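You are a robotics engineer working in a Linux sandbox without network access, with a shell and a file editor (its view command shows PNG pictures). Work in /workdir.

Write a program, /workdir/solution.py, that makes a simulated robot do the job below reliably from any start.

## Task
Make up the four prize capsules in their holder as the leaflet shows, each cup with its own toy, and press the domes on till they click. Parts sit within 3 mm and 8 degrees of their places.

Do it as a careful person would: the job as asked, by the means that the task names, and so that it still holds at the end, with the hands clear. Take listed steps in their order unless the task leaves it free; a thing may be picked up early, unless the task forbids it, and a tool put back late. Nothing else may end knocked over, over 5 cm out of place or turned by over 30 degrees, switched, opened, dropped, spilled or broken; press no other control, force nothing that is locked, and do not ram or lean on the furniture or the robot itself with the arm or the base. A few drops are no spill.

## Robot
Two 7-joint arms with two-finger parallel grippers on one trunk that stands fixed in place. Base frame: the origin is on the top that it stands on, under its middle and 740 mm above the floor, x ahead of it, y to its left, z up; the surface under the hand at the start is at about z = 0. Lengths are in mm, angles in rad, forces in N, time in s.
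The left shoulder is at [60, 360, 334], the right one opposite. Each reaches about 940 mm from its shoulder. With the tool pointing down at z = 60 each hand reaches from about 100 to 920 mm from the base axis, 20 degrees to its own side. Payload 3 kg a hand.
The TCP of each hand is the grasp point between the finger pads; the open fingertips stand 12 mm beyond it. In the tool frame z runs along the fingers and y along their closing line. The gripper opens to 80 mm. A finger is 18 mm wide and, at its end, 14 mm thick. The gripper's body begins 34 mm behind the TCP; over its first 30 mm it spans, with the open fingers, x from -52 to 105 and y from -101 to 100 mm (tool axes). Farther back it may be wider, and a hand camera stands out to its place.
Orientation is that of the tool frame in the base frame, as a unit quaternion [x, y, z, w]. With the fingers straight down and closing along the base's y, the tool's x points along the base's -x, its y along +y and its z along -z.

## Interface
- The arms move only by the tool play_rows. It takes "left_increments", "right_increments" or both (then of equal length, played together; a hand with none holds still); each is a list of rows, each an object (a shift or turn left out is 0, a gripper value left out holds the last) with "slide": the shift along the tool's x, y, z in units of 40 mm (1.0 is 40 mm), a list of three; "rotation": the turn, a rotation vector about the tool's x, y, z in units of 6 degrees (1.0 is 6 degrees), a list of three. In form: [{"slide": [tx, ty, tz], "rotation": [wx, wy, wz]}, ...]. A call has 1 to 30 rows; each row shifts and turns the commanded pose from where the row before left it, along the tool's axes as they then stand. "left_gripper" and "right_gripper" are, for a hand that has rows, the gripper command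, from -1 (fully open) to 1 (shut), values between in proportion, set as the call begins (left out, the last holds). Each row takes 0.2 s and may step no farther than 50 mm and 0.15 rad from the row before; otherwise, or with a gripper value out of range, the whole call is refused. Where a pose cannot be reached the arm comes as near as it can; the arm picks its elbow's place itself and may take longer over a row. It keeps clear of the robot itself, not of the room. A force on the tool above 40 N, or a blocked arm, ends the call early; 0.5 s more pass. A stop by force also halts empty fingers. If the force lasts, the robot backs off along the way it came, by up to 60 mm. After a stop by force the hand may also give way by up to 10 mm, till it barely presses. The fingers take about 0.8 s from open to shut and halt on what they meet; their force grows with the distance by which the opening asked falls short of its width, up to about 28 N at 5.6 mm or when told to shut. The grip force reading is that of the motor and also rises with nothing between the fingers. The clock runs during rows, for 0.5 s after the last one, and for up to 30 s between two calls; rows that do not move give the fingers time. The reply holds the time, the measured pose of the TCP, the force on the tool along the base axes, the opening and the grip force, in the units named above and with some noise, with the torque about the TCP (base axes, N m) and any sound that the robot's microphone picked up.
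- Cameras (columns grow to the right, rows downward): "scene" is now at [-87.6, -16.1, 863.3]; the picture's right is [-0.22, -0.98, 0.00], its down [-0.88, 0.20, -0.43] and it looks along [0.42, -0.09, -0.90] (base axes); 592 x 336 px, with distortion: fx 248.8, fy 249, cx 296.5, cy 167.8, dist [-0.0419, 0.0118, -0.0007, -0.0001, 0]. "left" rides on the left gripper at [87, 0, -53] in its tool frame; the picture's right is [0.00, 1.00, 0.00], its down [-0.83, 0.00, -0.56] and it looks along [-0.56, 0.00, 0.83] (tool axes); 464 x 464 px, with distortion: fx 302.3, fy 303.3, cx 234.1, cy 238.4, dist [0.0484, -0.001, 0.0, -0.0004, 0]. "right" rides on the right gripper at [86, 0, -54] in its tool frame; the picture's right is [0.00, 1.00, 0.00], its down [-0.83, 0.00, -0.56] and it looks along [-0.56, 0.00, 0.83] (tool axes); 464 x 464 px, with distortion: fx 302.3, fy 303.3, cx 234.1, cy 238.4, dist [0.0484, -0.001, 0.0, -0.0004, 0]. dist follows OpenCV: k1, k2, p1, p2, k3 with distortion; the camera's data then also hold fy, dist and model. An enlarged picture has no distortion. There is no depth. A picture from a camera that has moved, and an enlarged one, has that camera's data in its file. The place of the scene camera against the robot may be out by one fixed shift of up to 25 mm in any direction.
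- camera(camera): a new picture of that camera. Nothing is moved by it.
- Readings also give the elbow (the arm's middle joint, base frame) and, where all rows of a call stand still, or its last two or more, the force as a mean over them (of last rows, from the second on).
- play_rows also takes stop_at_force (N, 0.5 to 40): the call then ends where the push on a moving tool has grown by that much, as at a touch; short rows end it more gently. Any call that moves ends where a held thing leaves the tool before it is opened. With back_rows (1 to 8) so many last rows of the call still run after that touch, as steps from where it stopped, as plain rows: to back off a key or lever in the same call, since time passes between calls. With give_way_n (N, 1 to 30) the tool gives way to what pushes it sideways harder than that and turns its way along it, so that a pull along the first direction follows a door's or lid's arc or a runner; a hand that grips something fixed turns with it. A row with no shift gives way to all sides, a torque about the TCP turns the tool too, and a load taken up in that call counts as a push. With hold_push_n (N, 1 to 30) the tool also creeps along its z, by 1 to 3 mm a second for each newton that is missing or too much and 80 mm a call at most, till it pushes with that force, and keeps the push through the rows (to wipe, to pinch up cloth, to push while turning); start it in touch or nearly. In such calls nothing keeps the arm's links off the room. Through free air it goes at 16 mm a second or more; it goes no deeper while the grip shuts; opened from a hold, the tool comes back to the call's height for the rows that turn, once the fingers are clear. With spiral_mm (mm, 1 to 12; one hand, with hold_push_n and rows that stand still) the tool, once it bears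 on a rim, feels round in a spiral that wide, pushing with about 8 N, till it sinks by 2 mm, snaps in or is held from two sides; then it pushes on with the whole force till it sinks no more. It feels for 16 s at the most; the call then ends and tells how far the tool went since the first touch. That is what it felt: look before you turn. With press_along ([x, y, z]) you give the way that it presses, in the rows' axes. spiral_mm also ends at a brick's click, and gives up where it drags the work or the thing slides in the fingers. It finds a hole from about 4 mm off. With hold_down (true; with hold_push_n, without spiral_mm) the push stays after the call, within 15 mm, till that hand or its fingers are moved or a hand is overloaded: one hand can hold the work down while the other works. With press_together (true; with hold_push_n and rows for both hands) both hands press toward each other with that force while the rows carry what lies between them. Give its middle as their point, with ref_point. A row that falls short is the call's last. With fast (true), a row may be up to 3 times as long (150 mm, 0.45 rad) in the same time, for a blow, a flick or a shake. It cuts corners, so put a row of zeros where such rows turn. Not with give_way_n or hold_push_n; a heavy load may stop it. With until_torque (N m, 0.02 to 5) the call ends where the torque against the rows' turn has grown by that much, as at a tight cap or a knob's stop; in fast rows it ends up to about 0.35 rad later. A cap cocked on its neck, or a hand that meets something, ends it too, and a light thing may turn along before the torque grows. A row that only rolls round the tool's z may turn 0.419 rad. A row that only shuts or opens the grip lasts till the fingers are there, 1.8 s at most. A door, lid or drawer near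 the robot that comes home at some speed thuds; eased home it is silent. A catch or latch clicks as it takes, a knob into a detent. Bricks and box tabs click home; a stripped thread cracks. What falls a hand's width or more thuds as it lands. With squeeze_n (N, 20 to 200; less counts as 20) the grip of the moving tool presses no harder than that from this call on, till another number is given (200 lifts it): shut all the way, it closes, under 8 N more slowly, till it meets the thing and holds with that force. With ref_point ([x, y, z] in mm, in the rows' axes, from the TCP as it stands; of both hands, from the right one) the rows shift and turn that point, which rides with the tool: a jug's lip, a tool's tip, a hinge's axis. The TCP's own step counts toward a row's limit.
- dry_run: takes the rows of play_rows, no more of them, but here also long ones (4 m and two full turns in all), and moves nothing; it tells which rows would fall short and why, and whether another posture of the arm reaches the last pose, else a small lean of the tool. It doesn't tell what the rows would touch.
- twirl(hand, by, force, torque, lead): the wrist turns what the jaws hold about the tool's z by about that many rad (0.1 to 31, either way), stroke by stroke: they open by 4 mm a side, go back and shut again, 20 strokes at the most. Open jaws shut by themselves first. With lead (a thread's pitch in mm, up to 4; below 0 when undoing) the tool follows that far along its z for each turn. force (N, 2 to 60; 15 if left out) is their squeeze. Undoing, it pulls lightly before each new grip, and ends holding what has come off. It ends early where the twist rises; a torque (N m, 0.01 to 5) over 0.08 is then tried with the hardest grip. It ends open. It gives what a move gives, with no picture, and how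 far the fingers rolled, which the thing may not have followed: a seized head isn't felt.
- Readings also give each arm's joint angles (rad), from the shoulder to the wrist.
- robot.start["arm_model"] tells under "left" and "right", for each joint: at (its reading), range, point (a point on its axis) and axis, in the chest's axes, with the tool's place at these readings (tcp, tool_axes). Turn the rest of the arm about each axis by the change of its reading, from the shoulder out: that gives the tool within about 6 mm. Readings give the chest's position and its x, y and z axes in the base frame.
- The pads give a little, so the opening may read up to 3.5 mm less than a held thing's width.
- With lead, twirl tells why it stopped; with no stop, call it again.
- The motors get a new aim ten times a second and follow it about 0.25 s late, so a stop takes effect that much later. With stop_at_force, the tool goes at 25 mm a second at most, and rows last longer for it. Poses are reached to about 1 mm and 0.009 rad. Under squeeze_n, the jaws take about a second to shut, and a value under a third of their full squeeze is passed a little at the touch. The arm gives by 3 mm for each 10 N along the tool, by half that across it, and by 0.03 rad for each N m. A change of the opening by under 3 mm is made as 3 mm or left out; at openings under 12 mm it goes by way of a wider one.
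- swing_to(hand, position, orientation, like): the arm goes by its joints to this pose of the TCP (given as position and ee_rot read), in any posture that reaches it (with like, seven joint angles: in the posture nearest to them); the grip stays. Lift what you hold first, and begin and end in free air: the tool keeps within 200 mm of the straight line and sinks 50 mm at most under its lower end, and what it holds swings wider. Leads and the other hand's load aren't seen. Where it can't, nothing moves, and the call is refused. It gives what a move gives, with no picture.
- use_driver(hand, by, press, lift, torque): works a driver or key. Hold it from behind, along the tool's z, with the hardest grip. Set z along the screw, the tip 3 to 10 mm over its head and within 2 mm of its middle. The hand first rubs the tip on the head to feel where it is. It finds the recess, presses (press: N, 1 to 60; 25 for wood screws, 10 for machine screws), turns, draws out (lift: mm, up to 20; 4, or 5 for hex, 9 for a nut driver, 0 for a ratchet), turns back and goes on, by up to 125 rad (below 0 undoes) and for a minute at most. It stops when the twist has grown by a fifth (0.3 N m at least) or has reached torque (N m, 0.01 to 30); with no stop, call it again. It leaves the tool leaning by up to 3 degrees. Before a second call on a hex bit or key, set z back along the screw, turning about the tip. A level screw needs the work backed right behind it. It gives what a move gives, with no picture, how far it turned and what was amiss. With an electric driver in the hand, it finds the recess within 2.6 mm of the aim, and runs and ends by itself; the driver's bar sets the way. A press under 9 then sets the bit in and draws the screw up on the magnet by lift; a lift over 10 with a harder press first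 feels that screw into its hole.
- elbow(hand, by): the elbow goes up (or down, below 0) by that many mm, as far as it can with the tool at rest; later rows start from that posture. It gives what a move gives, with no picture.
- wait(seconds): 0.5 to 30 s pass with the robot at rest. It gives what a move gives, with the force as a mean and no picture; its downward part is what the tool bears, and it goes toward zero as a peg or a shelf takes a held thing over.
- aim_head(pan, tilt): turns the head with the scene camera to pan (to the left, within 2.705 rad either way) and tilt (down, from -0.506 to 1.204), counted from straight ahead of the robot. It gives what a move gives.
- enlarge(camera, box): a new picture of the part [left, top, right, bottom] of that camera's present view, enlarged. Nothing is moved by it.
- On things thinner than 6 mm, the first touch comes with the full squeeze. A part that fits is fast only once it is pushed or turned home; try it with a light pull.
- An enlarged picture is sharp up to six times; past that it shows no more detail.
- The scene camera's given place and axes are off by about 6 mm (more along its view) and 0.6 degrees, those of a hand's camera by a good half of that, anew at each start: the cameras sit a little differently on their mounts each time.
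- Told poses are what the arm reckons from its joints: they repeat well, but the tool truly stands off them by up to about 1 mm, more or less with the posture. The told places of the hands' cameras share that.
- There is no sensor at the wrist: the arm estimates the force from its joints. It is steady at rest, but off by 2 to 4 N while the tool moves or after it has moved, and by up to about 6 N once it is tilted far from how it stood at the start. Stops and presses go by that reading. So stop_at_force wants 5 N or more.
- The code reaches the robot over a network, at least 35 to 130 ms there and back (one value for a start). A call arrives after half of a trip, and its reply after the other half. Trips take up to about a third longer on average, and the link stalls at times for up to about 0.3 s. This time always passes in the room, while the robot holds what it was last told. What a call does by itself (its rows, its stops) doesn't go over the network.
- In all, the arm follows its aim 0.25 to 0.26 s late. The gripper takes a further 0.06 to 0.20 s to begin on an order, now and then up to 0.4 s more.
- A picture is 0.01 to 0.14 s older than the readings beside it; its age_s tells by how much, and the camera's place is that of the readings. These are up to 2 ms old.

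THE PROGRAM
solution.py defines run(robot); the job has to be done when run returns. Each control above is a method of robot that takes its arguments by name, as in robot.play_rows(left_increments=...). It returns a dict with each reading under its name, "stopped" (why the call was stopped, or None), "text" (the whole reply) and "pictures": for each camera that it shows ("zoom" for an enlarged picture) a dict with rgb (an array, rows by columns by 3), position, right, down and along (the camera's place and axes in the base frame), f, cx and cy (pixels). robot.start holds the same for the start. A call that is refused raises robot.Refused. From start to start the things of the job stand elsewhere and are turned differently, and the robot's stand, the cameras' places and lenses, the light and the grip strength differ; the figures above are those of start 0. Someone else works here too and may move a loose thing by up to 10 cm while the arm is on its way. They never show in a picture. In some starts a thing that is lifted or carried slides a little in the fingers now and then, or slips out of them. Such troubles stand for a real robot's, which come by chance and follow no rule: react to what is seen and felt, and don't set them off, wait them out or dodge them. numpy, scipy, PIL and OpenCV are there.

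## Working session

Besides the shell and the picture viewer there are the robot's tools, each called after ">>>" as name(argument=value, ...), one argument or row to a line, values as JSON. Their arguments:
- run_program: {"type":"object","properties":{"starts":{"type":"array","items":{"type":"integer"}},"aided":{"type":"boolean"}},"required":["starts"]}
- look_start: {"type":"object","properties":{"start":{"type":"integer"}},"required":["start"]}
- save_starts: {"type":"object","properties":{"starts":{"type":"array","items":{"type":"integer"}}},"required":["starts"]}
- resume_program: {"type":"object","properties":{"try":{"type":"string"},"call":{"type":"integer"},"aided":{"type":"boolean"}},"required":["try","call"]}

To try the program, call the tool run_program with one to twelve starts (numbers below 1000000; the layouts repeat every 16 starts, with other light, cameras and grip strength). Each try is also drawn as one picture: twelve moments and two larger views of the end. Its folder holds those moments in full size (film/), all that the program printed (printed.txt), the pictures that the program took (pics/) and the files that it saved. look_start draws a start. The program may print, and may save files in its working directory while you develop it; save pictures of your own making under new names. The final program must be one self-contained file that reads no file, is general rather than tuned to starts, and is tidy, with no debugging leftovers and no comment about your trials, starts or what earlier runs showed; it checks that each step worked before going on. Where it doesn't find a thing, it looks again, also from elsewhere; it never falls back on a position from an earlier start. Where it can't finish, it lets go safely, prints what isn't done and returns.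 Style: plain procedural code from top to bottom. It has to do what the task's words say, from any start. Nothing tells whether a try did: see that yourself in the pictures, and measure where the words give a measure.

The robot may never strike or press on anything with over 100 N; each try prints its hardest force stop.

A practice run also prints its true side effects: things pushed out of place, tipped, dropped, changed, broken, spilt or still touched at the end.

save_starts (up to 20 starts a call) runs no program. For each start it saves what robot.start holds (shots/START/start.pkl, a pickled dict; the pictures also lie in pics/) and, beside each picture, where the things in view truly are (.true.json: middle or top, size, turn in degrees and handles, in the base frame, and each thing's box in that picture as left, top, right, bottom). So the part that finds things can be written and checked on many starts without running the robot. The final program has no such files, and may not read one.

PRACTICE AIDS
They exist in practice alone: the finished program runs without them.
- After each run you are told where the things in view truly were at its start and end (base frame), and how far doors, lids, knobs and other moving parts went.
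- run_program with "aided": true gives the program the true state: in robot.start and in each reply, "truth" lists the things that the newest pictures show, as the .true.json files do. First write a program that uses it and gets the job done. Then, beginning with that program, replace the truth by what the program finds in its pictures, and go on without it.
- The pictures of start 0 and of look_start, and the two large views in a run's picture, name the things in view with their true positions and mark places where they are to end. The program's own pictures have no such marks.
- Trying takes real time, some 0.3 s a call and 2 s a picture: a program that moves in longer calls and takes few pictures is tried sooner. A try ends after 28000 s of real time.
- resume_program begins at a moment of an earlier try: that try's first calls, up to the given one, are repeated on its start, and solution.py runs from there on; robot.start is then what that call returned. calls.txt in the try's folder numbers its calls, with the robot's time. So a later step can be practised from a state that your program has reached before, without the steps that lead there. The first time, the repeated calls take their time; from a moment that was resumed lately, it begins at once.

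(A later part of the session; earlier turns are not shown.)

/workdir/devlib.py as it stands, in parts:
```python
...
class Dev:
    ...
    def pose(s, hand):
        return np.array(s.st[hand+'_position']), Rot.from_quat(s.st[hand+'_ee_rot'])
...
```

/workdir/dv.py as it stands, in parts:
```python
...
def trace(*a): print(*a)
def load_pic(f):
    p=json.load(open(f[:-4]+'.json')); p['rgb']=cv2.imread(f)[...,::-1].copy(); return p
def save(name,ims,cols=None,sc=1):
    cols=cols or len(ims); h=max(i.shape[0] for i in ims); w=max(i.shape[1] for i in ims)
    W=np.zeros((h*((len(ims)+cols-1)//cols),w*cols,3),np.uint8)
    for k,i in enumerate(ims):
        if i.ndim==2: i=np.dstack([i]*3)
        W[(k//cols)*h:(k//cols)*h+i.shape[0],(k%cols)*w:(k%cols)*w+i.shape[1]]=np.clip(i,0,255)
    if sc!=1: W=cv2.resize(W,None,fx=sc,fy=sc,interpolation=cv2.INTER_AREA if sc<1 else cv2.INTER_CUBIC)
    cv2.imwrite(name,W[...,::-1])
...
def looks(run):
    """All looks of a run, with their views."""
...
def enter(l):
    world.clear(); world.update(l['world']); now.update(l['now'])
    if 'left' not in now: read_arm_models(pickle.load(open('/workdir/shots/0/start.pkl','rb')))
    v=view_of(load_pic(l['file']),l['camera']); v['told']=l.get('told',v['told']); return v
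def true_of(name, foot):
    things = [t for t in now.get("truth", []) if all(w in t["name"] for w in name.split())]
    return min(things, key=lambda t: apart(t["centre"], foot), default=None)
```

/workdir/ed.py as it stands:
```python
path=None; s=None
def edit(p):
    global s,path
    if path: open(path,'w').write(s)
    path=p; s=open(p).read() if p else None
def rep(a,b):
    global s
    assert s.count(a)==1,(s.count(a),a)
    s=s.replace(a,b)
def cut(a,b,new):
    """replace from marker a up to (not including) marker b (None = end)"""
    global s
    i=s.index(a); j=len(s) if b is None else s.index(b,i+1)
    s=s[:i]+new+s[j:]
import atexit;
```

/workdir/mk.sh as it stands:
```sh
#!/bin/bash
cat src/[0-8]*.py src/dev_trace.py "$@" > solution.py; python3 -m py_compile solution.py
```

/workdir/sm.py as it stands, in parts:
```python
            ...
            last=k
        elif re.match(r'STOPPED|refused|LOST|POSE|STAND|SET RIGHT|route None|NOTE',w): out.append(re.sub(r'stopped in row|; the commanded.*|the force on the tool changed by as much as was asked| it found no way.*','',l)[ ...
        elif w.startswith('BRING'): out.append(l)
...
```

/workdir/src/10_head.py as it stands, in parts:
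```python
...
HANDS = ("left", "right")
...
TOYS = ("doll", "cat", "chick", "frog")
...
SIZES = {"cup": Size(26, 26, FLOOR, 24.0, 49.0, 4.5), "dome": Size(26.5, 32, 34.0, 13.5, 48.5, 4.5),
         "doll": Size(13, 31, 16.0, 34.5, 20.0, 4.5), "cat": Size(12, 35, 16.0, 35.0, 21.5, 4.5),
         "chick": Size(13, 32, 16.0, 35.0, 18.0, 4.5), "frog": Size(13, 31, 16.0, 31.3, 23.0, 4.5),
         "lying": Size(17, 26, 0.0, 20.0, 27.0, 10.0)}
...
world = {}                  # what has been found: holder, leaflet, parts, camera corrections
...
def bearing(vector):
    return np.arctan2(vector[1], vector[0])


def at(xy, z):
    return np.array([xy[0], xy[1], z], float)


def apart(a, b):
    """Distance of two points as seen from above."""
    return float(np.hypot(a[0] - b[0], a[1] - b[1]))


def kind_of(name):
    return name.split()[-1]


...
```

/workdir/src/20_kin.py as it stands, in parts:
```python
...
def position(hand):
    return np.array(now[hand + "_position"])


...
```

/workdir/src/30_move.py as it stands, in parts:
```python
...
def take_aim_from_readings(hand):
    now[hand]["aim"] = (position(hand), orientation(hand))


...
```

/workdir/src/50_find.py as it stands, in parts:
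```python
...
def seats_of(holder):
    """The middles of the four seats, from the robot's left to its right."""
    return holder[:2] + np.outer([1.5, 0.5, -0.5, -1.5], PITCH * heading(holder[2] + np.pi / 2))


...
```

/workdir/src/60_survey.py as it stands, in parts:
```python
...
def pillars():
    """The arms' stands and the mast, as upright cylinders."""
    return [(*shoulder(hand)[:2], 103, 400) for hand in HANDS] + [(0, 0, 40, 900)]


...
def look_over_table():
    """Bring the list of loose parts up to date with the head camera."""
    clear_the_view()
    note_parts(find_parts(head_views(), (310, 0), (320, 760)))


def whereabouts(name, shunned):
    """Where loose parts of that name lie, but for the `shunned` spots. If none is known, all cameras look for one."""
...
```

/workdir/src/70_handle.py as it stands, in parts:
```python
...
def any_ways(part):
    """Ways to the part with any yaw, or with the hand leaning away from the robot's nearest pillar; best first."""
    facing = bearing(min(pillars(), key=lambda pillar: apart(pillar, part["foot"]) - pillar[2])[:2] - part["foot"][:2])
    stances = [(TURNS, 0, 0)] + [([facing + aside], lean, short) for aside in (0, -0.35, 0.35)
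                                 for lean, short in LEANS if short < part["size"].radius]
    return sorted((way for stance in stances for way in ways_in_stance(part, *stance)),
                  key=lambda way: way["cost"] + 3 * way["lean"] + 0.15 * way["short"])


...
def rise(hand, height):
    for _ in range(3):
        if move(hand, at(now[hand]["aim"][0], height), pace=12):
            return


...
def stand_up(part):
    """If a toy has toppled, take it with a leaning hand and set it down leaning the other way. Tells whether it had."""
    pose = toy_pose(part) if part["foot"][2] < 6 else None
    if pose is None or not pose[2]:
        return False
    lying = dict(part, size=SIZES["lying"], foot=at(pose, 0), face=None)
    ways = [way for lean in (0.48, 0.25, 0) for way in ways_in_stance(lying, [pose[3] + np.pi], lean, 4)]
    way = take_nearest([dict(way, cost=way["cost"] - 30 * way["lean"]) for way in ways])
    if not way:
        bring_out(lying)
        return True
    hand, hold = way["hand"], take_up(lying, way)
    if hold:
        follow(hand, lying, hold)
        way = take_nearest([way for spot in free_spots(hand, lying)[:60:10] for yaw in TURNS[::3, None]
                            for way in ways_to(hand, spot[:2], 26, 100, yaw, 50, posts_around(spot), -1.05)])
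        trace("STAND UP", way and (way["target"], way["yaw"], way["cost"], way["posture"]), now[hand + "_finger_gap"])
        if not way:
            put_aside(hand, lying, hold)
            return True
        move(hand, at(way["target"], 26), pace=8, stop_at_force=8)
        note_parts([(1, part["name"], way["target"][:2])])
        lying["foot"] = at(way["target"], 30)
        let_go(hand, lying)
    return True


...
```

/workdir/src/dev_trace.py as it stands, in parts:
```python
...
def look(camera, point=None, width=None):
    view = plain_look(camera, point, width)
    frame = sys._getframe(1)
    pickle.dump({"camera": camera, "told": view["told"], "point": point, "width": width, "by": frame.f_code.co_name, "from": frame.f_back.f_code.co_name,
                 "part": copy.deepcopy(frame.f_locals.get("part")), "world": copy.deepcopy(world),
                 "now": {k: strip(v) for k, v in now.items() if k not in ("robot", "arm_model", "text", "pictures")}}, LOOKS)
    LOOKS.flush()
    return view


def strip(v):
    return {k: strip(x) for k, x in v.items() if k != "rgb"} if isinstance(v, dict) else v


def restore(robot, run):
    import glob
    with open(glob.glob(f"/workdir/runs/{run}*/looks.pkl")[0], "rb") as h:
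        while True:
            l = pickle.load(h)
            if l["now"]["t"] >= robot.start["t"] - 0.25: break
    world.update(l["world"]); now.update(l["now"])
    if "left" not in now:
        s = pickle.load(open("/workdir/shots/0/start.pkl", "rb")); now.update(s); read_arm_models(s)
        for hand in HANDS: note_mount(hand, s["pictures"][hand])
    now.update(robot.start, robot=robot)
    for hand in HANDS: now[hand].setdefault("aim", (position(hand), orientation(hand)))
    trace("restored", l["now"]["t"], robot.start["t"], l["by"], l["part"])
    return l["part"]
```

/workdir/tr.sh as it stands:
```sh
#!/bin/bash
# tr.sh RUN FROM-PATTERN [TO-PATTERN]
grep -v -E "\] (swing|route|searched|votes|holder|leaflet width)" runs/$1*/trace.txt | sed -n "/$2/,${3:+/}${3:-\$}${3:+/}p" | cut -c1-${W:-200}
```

```bash
cd /workdir && cat > p.py <<'E'
from ed import *
edit('src/70_handle.py')
rep('''leaning away from the robot's nearest pillar; best first."""
    facing = bearing(min(pillars(), key=lambda pillar: apart(pillar, part["foot"]) - pillar[2])[:2] - part["foot"][:2])
''','''leaning away from the nearest pillar or seat; best first."""
    tall = pillars() + [(*seat, 32) for seat in seats_of(world["holder"])]
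    facing = bearing(min(tall, key=lambda post: apart(post, part["foot"]) - post[2])[:2] - part["foot"][:2])
''')
edit(None)
E
python3 p.py; tail -3 runs/041_start12/calls.txt; grep -n enlarge runs/041_start12/calls.txt | tail -1; cat > e23.py <<'E'


def run(robot):
    restore(robot, "041_start12")
    for hand in HANDS: take_aim_from_readings(hand)
    for hand in HANDS: rise(hand, 200) if position(hand)[2] < 200 else 0
    look_over_table()
    for name in TOYS:
        part = {"name": name, "size": SIZES[name], "seat": 1, "foot": None, "face": None, "failed": [0], "shunned": [], "corrections": 0}
        for k in range(4):
            part["foot"] = at(whereabouts(name, [])[0], 0)
            trace("=====", name, part["foot"])
            if not stand_up(part):
                break
E
./mk.sh e23.py
```

```text
174 264.6 s play_rows
175 264.7 s enlarge
176 266.5 s play_rows
175:175 264.7 s enlarge
```

>>> resume_program(
  try="041_start12",
  call=175,
  aided=true,
)

```text
start 12: the program crashed; ended at 280 s after 14 calls; force stops 0; side effects: none; picture: runs/042_start12/film.png
truly, at the start (base frame, mm): pink capsule cup middle [241.0, 226.0, 13.0], turned -121.0 degrees; toy doll middle [253.0, -387.0, 16.0], turned 116.0 degrees; blue capsule cup middle [336.0, 318.0, 13.0], turned 21.0 degrees; toy cat middle [432.0, -223.0, 18.0], turned 48.0 degrees; orange capsule cup middle [435.0, 86.0, 13.0], turned 164.0 degrees; toy chick middle [264.0, -124.0, 16.0], turned -76.0 degrees; purple capsule cup middle [110.0, 47.0, 13.0], turned 175.0 degrees; toy frog middle [185.0, -26.0, 15.0], turned -153.0 degrees; clear capsule dome middle [455.0, -288.0, 16.0], turned 75.0 degrees; clear capsule dome middle [435.0, -114.0, 16.0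], turned -67.0 degrees; clear capsule dome middle [160.0, -190.0, 16.0], turned 21.0 degrees; capsule leaflet middle [630.0, -213.0, 133.0], turned -91.0 degrees
truly, at the end (base frame, mm): pink capsule cup middle [241.0, 226.0, 13.0], turned -121.0 degrees; toy doll middle [218.0, 149.0, 12.0], turned 15.0 degrees; blue capsule cup middle [336.0, 318.0, 13.0], turned 21.0 degrees; toy cat middle [304.0, 113.0, 12.0], turned 27.0 degrees; toy chick middle [309.0, 194.0, 12.0], turned -114.0 degrees; purple capsule cup middle [110.0, 47.0, 13.0], turned 175.0 degrees; toy frog middle [217.0, -106.0, 13.0], turned 150.0 degrees; clear capsule dome middle [160.0, -190.0, 16.0], turned 21.0 degrees
Traceback (most recent call last):
  File "solution.py", line 1646, in run
    if not stand_up(part):
           ~~~~~~~~^^^^^^
  File "solution.py", line 1309, in stand_up
    pose = toy_pose(part) if part["foot"][2] < 6 else None
           ~~~~~~~~^^^^^^
  File "solution.py", line 1295, in toy_pose
    if not outlines and not sight(way["hand"], part):
                            ~~~~~^^^^^^^^^^^^^^^^^^^
  File "solution.py", line 1143, in sight
    name, view = part["name"], look(hand)
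                               ~~~~^^^^^^
  File "solution.py", line 1609, in look
    pickle.dump({"camera": camera, "told": view["told"], "point": point, "width": width, "by": frame.f_code.co_name, "from": frame.f_back.f_code.co_name,
    ~~~~~~~~~~~^^^^^^^^^^^^^^^^^^^^^^^^^^^^^^^^^^^^^^^^^^^^^^^^^^^^^^^^^^^^^^^^^^^^^^^^^^^^^^^^^^^^^^^^^^^^^^^^^^^^^^^^^^^^^^^^^^^^^^^^^^^^^^^^^^^^^^^^^^
_pickle.PicklingError: Can't pickle <class '<run_path>.Size'>: import of module '<run_path>' failed
```

```bash
cd /workdir && python3 - <<'E'
from ed import *
edit('src/dev_trace.py')
rep('copy.deepcopy(frame.f_locals.get("part"))','strip(frame.f_locals.get("part"))')
rep('''if isinstance(v, dict) else v''','''if isinstance(v, dict) else tuple(v) if isinstance(v, Size) else v''')
rep('''    return l["part"]''','''    return l["part"] and dict(l["part"], size=SIZES[kind_of(l["part"]["name"])])''')
edit(None)
E
./mk.sh e23.py
```

```text
(no output)
```

>>> resume_program(
  try="041_start12",
  call=175,
  aided=true,
)

```text
start 12: the program ran to its end; ended at 935 s after 324 calls; force stops 0; side effects: none; picture: runs/043_start12/film.png
truly, at the start (base frame, mm): pink capsule cup middle [241.0, 226.0, 13.0], turned -121.0 degrees; toy doll middle [253.0, -387.0, 16.0], turned 116.0 degrees; blue capsule cup middle [336.0, 318.0, 13.0], turned 21.0 degrees; toy cat middle [432.0, -223.0, 18.0], turned 48.0 degrees; orange capsule cup middle [435.0, 86.0, 13.0], turned 164.0 degrees; toy chick middle [264.0, -124.0, 16.0], turned -76.0 degrees; purple capsule cup middle [110.0, 47.0, 13.0], turned 175.0 degrees; toy frog middle [185.0, -26.0, 15.0], turned -153.0 degrees; clear capsule dome middle [455.0, -288.0, 16.0], turned 75.0 degrees; clear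 capsule dome middle [435.0, -114.0, 16.0], turned -67.0 degrees; clear capsule dome middle [160.0, -190.0, 16.0], turned 21.0 degrees; capsule leaflet middle [630.0, -213.0, 133.0], turned -91.0 degrees
truly, at the end (base frame, mm): pink capsule cup middle [241.0, 226.0, 13.0], turned -121.0 degrees; toy doll middle [386.0, 195.0, 12.0], turned 43.0 degrees; blue capsule cup middle [336.0, 318.0, 13.0], turned 21.0 degrees; toy cat middle [397.0, 359.0, 12.0], turned 92.0 degrees; toy chick middle [177.0, 121.0, 16.0], turned 13.0 degrees; purple capsule cup middle [110.0, 47.0, 13.0], turned 175.0 degrees; toy frog middle [175.0, -64.0, 15.0], turned -164.0 degrees; clear capsule dome middle [455.0, -288.0, 16.0], turned 75.0 degrees; clear capsule dome middle [435.0, -114.0, 16.0], turned -67.0 degrees; clear capsule dome middle [160.0, -190.0, 16.0], turned 21.0 degrees
```

```bash
cd /workdir && grep -v -E "\] (swing|route [0-9]|sight)" runs/043_start12/trace.txt | sed 's/np.float64//g; s/array//g; s/None//; s/it found no way.*//' | cut -c1-210 | head -70
```

```text
[265] restored 264.6 264.7 views_round {'name': 'frog', 'seat': 1, 'foot': ([ 217., -106.,    0.]), 'face': 2.0481596882281536, 'failed': [], 'shunned': []}
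[274] ===== doll [220. 150.   0.]
[290] POSE doll [219.54 149.48   0.  ]  [(0.17, ([104., -77.])), (0.29, ([105., -77.])), (0.52, ([85., 99.])), (1.08, ([ 0., -0.]))] | err [1.54 0.48 6.  ] tilt 105
[302] gripped 25.0 [ 0.25 -0.11  0.3 ]
[310] STAND UP (([160., 120., 100.]), 0.7853981633974483, 0.44480943734731726, ([0.66, 0.91, 0.65, 1.65, 0.  , 1.67, 0.58])) 25.0
[319] ===== doll [160. 120.   0.]
[333] POSE doll [160.17 120.34   0.  ]  [(0.28, ([ 0., -0.])), (0.85, ([114.,  18.])), (0.91, ([135., -14.])), (0.28, ([ 0., -0.]))] | err [ 2.17 -0.66  0.  ] tilt 0
[347] gripped 25.0 [ 0.25 -0.32 -0.3 ]
[357] STAND UP (([140., 140., 100.]), 0.0, 0.9532753631714134, ([0.07, 1.08, 1.08, 2.1 , 0.  , 0.97, 1.12])) 25.0
[367] ===== doll [140. 140.   0.]
[381] POSE doll [141.42 138.98   0.  ]  [(0.2, ([101.,   1.])), (0.34, ([103.,   2.])), (0.35, ([103.,   2.])), (1.27, ([0., 0.]))] | err [ 1.42 -1.02 10.  ] tilt 105
[395] gripped 25.0 [-0.08  0.09 -0.4 ]
[404] STAND UP (([380., 200., 100.]), -0.7853981633974483, 0.8627852221026262, ([-0.13,  1.26,  1.11,  1.88,  0.  ,  0.63,  1.38])) 25.0
[414] ===== doll [380. 200.   0.]
[426] POSE doll [385.65 196.8    0.  ]  [(0.39, ([0., 0.])), (0.84, ([140., -12.])), (0.86, ([117.,  17.])), (0.39, ([0., 0.]))] | err [ 3.65 -1.2   0.  ] tilt 0
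[436] gripped 25.0 [0.1  0.22 0.2 ]
[446] STAND UP (([380., 200., 100.]), -0.7853981633974483, 0.8627852221026262, ([-0.13,  1.26,  1.11,  1.88,  0.  ,  0.63,  1.38])) 25.0
[456] ===== cat [304.  112.5   0. ]
[467] POSE cat [304.56 107.31   0.  ]  [(0.12, ([ 91., 118.])), (0.28, ([ 91., 118.])), (0.62, ([ 88., -63.])), (2.1, ([-0.,  0.]))] | err [ 0.56 -5.69  5.  ] tilt 92
[481] gripped 22.1 [-0.32 -0.28 -0.1 ]
[493] STAND UP (([260.,  80., 100.]), 0.7853981633974483, 0.4011633720169868, ([0.68, 0.85, 0.44, 1.59, 0.  , 1.77, 0.38])) 22.1
[503] ===== cat [260.  80.   0.]
[514] POSE cat [262.31  80.48   0.  ]  [(0.16, ([-0.,  0.])), (1.44, ([  75., -181.])), (1.75, ([ 145., -188.])), (0.16, ([-0.,  0.]))] | err [ 3.31 -1.52  0.  ] tilt 0
[526] gripped 22.4 [-0.25 -0.26 -0.2 ]
[536] STAND UP (([180., 120., 100.]), -0.7853981633974483, 0.9206609812940779, ([-0.28,  1.19,  1.17,  2.55,  0.  ,  0.11,  1.39])) 22.4
[546] ===== cat [180. 120.   0.]
[559] POSE cat [172.85 123.73   0.  ]  [(0.13, ([ 91., -46.])), (0.29, ([ 92., -46.])), (0.37, ([ 86., 133.])), (2.09, ([-0.,  0.]))] | err [-1.15 -1.27  3.  ] tilt 92
[571] gripped 22.4 [ 0.03  0.05 -0.4 ]
[580] STAND UP (([180.,   0., 100.]), 0.7853981633974483, 0.5417734518819841, ([0.47, 0.65, 0.64, 2.08, 0.  , 1.53, 0.43])) 22.4
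[590] ===== cat [180.   0.   0.]
[614] POSE cat [175.78  -1.54   0.  ]  [(0.48, ([0., 0.])), (1.47, ([153.,  64.])), (1.61, ([69., 28.])), (0.48, ([0., 0.]))] | err [-0.22  0.46  0.  ] tilt 0
[637] gripped 22.4 [ 0.43  0.27 -0.1 ]
[646] STAND UP (([400., 360., 100.]), 0.0, 0.3632920979977763, ([ 0.  ,  0.48, -0.  ,  2.16,  0.  ,  1.55, -0.  ])) 22.4
[656] ===== chick [308.5 192.    0. ]
[673] POSE chick [309.51 194.     0.  ]  [(0.16, ([105., -36.])), (0.28, ([105., -36.])), (0.66, ([  86., -217.])), (1.29, ([0., 0.]))] | err [ 0.51  0.   10.  ] tilt 107
[688] gripped 24.4 [-0.21  0.2  -0.1 ]
[698] STAND UP (([180., 120., 100.]), -0.7853981633974483, 0.9206609812940779, ([-0.28,  1.19,  1.17,  2.55,  0.  ,  0.11,  1.39])) 24.4
[708] ===== chick [180. 120.   0.]
[720] POSE chick [179.01 121.3    0.  ]  [(0.3, ([0., 0.])), (1.04, ([109., -89.])), (1.13, ([138., -90.])), (0.3, ([0., 0.]))] | err [2.01 0.3  0.  ] tilt 0
[720] ===== frog [ 215.5 -106.5    0. ]
[738] POSE frog [ 216.17 -104.91    0.  ]  [(0.21, ([  86., -120.])), (0.38, ([  86., -120.])), (0.6, ([85., 60.])), (1.99, ([0., 0.]))] | err [-0.83  1.09  1.  ] tilt 93
[751] gripped 24.2 [ 0.31  0.3  -0.2 ]
[762] STAND UP (([200.,  60., 100.]), -0.7853981633974483, 0.5368957809743615, ([0.45, 0.52, 0.55, 2.23, 0.  , 1.49, 0.31])) 24.2
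[772] ===== frog [200.  60.   0.]
[791] POSE frog [212.31  45.98   0.  ]  [(0.44, ([ 0., 52.])), (1.43, ([180.,  14.])), (1.49, ([117.,  47.])), (0.44, ([ 0., 52.]))] | err [ 2.31 -2.02  0.  ] tilt 0
[806] gripped 24.4 [ 0.04 -0.23  0.  ]
[815] STAND UP (([180., -80., 100.]), 0.7853981633974483, 0.6370855280935603, ([0.38, 0.48, 0.62, 2.33, 0.  , 1.44, 0.32])) 24.4
[825] ===== frog [180. -80.   0.]
[845] POSE frog [190.58 -64.53   0.  ]  [(0.55, ([ 147., -129.])), (0.67, ([ 145., -129.])), (0.68, ([213.,  51.])), (1.71, ([-0., -0.]))] | err [-0.42 -1.53  4.  ] tilt 160
[861] gripped 25.0 [0.35 0.27 0.  ]
[873] STAND UP (([180., -60., 100.]), 0.0, 0.6914805577975907, ([-0.15,  0.98,  1.09,  2.26,  0.  ,  1.02,  1.01])) 25.0
[883] ===== frog [180. -60.   0.]
[894] POSE frog [174.94 -57.96   0.  ]  [(0.29, ([  94., -181.])), (0.8, ([86.,  0.])), (0.82, ([86., -0.])), (1.94, ([-0., -0.]))] | err [-0.06  2.04  6.  ] tilt 93
[917] gripped 24.2 [0.23 0.42 0.4 ]
[925] STAND UP (([180., -60., 100.]), 0.7853981633974483, 0.6135294958493822, ([0.4 , 0.53, 0.63, 2.27, 0.  , 1.46, 0.35])) 24.2
```

```bash
cd /workdir && python3 - <<'E'
from ed import *
edit('src/70_handle.py')
rep("if pose is None or not pose[2]:","if pose is None or abs(pose[2]) < 0.5:")
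edit(None)
E
./mk.sh
```

```text
(no output)
```

>>> run_program(
  starts=[3,9],
  aided=true,
)

```text
start 3: the program ran to its end; ended at 1392 s after 953 calls; force stops 0; side effects: none; picture: runs/044_start3/film.png
truly, at the start (base frame, mm): pink capsule cup middle [180.0, -80.0, 13.0], turned -157.0 degrees; toy doll middle [229.0, 125.0, 16.0], turned 54.0 degrees; blue capsule cup middle [310.0, 155.0, 13.0], turned -140.0 degrees; toy cat middle [235.0, -264.0, 18.0], turned -169.0 degrees; orange capsule cup middle [314.0, 339.0, 13.0], turned 96.0 degrees; toy chick middle [282.0, -512.0, 16.0], turned 133.0 degrees; purple capsule cup middle [444.0, -117.0, 13.0], turned 71.0 degrees; toy frog middle [93.0, 215.0, 15.0], turned -27.0 degrees; clear capsule dome middle [447.0, -353.0, 16.0], turned 132.0 degrees; clear capsule dome middle [273.0, -200.0, 16.0], turned -87.0 degrees; clear capsule dome middle [447.0, -255.0, 16.0], turned -158.0 degrees; capsule leaflet middle [632.0, -41.0, 133.0], turned -95.0 degrees
truly, at the end (base frame, mm): pink capsule cup middle [340.0, -10.0, 25.0], turned -128.0 degrees; toy doll middle [342.0, -10.0, 32.0], turned -91.0 degrees; blue capsule cup middle [340.0, -90.0, 25.0], turned -125.0 degrees; toy cat middle [341.0, -90.0, 34.0], turned -90.0 degrees; orange capsule cup middle [340.0, -170.0, 25.0], turned 141.0 degrees; toy chick middle [340.0, -170.0, 32.0], turned -91.0 degrees; purple capsule cup middle [341.0, -249.0, 25.0], turned 71.0 degrees; toy frog middle [340.0, -249.0, 31.0], turned -90.0 degrees; clear capsule dome middle [340.0, -170.0, 50.0], turned 147.0 degrees; clear capsule dome middle [340.0, -10.0, 50.0], turned -57.0 degrees; clear capsule dome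 middle [340.0, -90.0, 50.0], turned -171.0 degrees; clear capsule dome middle [150.0, -466.0, 16.0], turned 52.0 degrees
Not done: capsule 4 from the left lacks its dome. The dome: it doesn't get into its place.

start 9: the program ran to its end; ended at 546 s after 398 calls; force stops 0; side effects: none; picture: runs/044_start9/film.png
truly, at the start (base frame, mm): pink capsule cup middle [436.0, 61.0, 13.0], turned 119.0 degrees; toy doll middle [87.0, 92.0, 16.0], turned 72.0 degrees; blue capsule cup middle [304.0, 311.0, 13.0], turned -158.0 degrees; toy cat middle [140.0, 227.0, 18.0], turned 57.0 degrees; orange capsule cup middle [211.0, 64.0, 13.0], turned -5.0 degrees; toy chick middle [273.0, -109.0, 16.0], turned -46.0 degrees; purple capsule cup middle [219.0, 150.0, 13.0], turned -95.0 degrees; toy frog middle [185.0, -166.0, 15.0], turned 89.0 degrees; clear capsule dome middle [430.0, -20.0, 16.0], turned -80.0 degrees; clear capsule dome middle [311.0, -425.0, 16.0], turned 156.0 degrees; clear capsule dome middle [434.0, -104.0, 16.0], turned 5.0 degrees; clear capsule dome middle [323.0, -295.0, 16.0], turned 140.0 degrees; capsule leaflet middle [600.0, -58.0, 133.0], turned -90.0 degrees; gift box leaflet middle [901.0, 330.0, 133.0], turned 90.0 degrees
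truly, at the end (base frame, mm): pink capsule cup middle [340.0, 89.0, 25.0], turned 119.0 degrees; toy doll middle [341.0, 90.0, 32.0], turned -90.0 degrees; blue capsule cup middle [340.0, 10.0, 25.0], turned -128.0 degrees; toy cat middle [341.0, 10.0, 34.0], turned -90.0 degrees; orange capsule cup middle [340.0, -71.0, 25.0], turned -20.0 degrees; toy chick middle [340.0, -70.0, 32.0], turned -90.0 degrees; purple capsule cup middle [340.0, -150.0, 25.0], turned -110.0 degrees; toy frog middle [340.0, -149.0, 31.0], turned -90.0 degrees; clear capsule dome middle [340.0, 89.0, 50.0], turned -65.0 degrees; clear capsule dome middle [340.0, -150.0, 50.0], turned -76.0 degrees; clear capsule dome middle [340.0, 10.0, 50.0], turned 6.0 degrees; clear capsule dome middle [340.0, -71.0, 50.0], turned -176.0 degrees
```

```bash
cd /workdir && python3 sm.py 044 | sed 's/np.float64//g; s/array//g' | cut -c1-150; W=150 ./tr.sh 044_start3 "===== dome 3" | head -40
```

```text
## runs/044_start3 Not done: capsule 4 from the left lacks its dome. The dome: it doesn't get into its place.
[291] STOPPED play_rows  7 (right hand):   <chick 2 >
[304] BRING OUT frog right 0.3 3 13.2 [ 91.73 213.88   0.  ]
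[523] BRING OUT dome right 0.42 10 4.44 [ 127.04 -466.38    0.  ]
[568] BRING OUT dome right 0.42 4 3.11 [ 149.54 -454.38    0.  ]
[588] BRING OUT dome right 0.42 4 3.07 [ 151.04 -452.88    0.  ]
[609] BRING OUT dome right 0.42 4 3.11 [ 149.54 -454.38    0.  ]
[629] BRING OUT dome right 0.42 4 2.03 [ 149.54 -452.88    0.  ]
[649] BRING OUT dome right 0.42 4 3.07 [ 151.04 -452.88    0.  ]
[670] BRING OUT dome right 0.42 4 3.11 [ 149.54 -454.38    0.  ]
[690] BRING OUT dome right 0.42 4 4.15 [ 151.04 -454.38    0.  ]
[710] BRING OUT dome right 0.42 4 3.11 [ 149.54 -454.38    0.  ]
[731] BRING OUT dome right 0.42 4 3.11 [ 149.54 -454.38    0.  ]
[751] BRING OUT dome right 0.42 4 3.07 [ 151.04 -452.88    0.  ]
[771] BRING OUT dome right 0.42 4 2.03 [ 149.54 -452.88    0.  ]
... 33 more
cup 0.4 dol 2.3/-1 dom 0.4 | cup 0.2 cat 1.2/0 dom 0.2 | cup 0.1 chi 0.1/-1 dom 0.1 [1392]
## runs/044_start9 
[141] STOPPED play_rows  4 (right hand):   <purple cup 3 >
[184] refused  <cat 1 >
[189] BRING OUT cat right 0.42 4 27.53 [138.99 226.93   0.  ]
[320] SET RIGHT frog 0.62 [ 0.83  1.39 -0.  ] -30.99  <frog 3 >
[514] held (3, 0.1) 0.0 [-0.21  0.1   0.23] [ 0.41 -0.2 ] 0.42  <dome 3 >
cup 1.1 dol 1.3/0 dom 1.1 | cup 0.6 cat 1.6/0 dom 0.6 | cup 1.4 chi 1.0/0 dom 1.4 | cup 1.3 fro 1.6/0 dom 1.3 [546]
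[516] ===== dome 3 [ 127.04 -466.38    0.  ]
[523] BRING OUT dome right 0.42 10 4.44 [ 127.04 -466.38    0.  ]
[523] sight dome 0.94 [ 1.9  -7.96]
[523] band dome [ 128.78 -474.32   -0.  ] None 0.92 | err [-1.22  0.68 -0.  ] tilt 0
[532] gripped 45.9 [-0.58  0.15 -0.36]
[560] ===== dome 3 [ 149.54 -454.38    0.  ]
[568] BRING OUT dome right 0.42 4 3.11 [ 149.54 -454.38    0.  ]
[568] sight dome 0.22 [-17.7   -4.53]
[581] ===== dome 3 [ 151.04 -452.88    0.  ]
[588] BRING OUT dome right 0.42 4 3.07 [ 151.04 -452.88    0.  ]
[588] sight dome 0.21 [-19.78  -6.31]
[601] ===== dome 3 [ 149.54 -454.38    0.  ]
[609] BRING OUT dome right 0.42 4 3.11 [ 149.54 -454.38    0.  ]
[609] sight dome 0.21 [-17.67  -4.23]
[622] ===== dome 3 [ 149.54 -452.88    0.  ]
[629] BRING OUT dome right 0.42 4 2.03 [ 149.54 -452.88    0.  ]
[629] sight dome 0.21 [-17.72  -6.35]
[642] ===== dome 3 [ 151.04 -452.88    0.  ]
[649] BRING OUT dome right 0.42 4 3.07 [ 151.04 -452.88    0.  ]
[649] sight dome 0.22 [-19.55  -6.46]
[662] ===== dome 3 [ 149.54 -454.38    0.  ]
[670] BRING OUT dome right 0.42 4 3.11 [ 149.54 -454.38    0.  ]
[670] sight dome 0.22 [-18.05  -4.31]
[682] ===== dome 3 [ 151.04 -454.38    0.  ]
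[690] BRING OUT dome right 0.42 4 4.15 [ 151.04 -454.38    0.  ]
[690] sight dome 0.21 [-18.89  -4.91]
[703] ===== dome 3 [ 149.54 -454.38    0.  ]
[710] BRING OUT dome right 0.42 4 3.11 [ 149.54 -454.38    0.  ]
[710] sight dome 0.22 [-17.51  -4.3 ]
[723] ===== dome 3 [ 149.54 -454.38    0.  ]
[731] BRING OUT dome right 0.42 4 3.11 [ 149.54 -454.38    0.  ]
[731] sight dome 0.22 [-17.51  -4.37]
[744] ===== dome 3 [ 151.04 -452.88    0.  ]
[751] BRING OUT dome right 0.42 4 3.07 [ 151.04 -452.88    0.  ]
[751] sight dome 0.23 [-19.55  -6.69]
[764] ===== dome 3 [ 149.54 -452.88    0.  ]
[771] BRING OUT dome right 0.42 4 2.03 [ 149.54 -452.88    0.  ]
[771] sight dome 0.21 [-17.94  -6.21]
[784] ===== dome 3 [ 149.54 -452.88    0.  ]
[792] BRING OUT dome right 0.42 4 2.03 [ 149.54 -452.88    0.  ]
```

```bash
cd /workdir && grep -E "^\[5(2|3|4|5)[0-9]\]" runs/044_start3/trace.txt | cut -c1-170; awk '$2>=531 && $2<=548' runs/044_start3/calls.txt; cat > t_x.py <<'E'
from dv import *
L=[l for l in looks('runs/044_start3') if 520<l['now']['t']<590 and l['by'] in('sight','measure','search_by_hand')]
for l in L: enter(l); print(round(l['now']['t']),l['by'],true_of('dome',(140,-470)))
save('tmp.png',[load_pic(l['file'])['rgb'] for l in L[:4]],4,0.8)
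E
python3 t_x.py
```

```text
[520] swing right [ 326. -190.  130.] [ 0.11 -0.21  0.83  3.01  1.36  0.03  0.86] [ 0.1  -0.22  0.84  3.01  1.35  0.04  0.86] None
[523] swing right [ 135. -473.   60.] [-1.17  0.42  0.43  2.73  2.7  -0.49  0.36] [-1.17  0.43  0.43  2.73  2.7  -0.49  0.37] None
[523] BRING OUT dome right 0.42 10 4.44 [ 127.04 -466.38    0.  ]
[523] sight dome 0.94 [ 1.9  -7.96]
[523] band dome [ 128.78 -474.32   -0.  ] None 0.92 | err [-1.22  0.68 -0.  ] tilt 0
[532] gripped 45.9 [-0.58  0.15 -0.36]
[546] route 2
[549] swing right [ 367. -565.  313.] [-0.46 -0.8  -0.21  3.01  1.38  0.42  0.17] [-0.46 -0.8  -0.2   3.01  1.38  0.41  0.17] None
[551] swing right [ 514. -589.  425.] [ 0.38 -0.25 -0.83  2.02  0.    1.29  0.  ] [ 0.38 -0.25 -0.83  2.02  0.    1.29  0.  ] None
[551] route 1
[553] swing left [514. 590. 425.] [ 0.38 -0.25 -0.83  2.02  0.    1.29  0.  ] [ 0.38 -0.26 -0.83  2.02 -0.01  1.29  0.01] None
[553] route 1
365 532.0 s play_rows
366 533.6 s play_rows
367 535.0 s play_rows
368 535.9 s play_rows
369 536.7 s play_rows
370 537.5 s play_rows
371 538.3 s play_rows
372 539.1 s play_rows
373 539.9 s play_rows
374 542.0 s play_rows
375 544.2 s play_rows
376 545.6 s play_rows
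523 sight {'name': 'clear capsule dome', 'centre': [130.0, -475.0, 16.0], 'size': [53.0, 53.0, 32.0], 'yaw': 67.0, 'tilt': 0, 'foot_top_z': [0.0, 32.0]}
523 measure {'name': 'clear capsule dome', 'centre': [130.0, -475.0, 16.0], 'size': [53.0, 53.0, 32.0], 'yaw': 67.0, 'tilt': 0, 'foot_top_z': [0.0, 32.0]}
560 search_by_hand {'name': 'clear capsule dome', 'centre': [150.0, -466.0, 16.0], 'size': [53.0, 53.0, 32.0], 'yaw': 52.0, 'tilt': 168, 'foot_top_z': [-5.0, 38.0]}
568 sight {'name': 'clear capsule dome', 'centre': [150.0, -466.0, 16.0], 'size': [53.0, 53.0, 32.0], 'yaw': 52.0, 'tilt': 168, 'foot_top_z': [-5.0, 38.0]}
581 search_by_hand {'name': 'clear capsule dome', 'centre': [150.0, -466.0, 16.0], 'size': [53.0, 53.0, 32.0], 'yaw': 52.0, 'tilt': 168, 'foot_top_z': [-5.0, 38.0]}
588 sight {'name': 'clear capsule dome', 'centre': [150.0, -466.0, 16.0], 'size': [53.0, 53.0, 32.0], 'yaw': 52.0, 'tilt': 168, 'foot_top_z': [-5.0, 38.0]}
```

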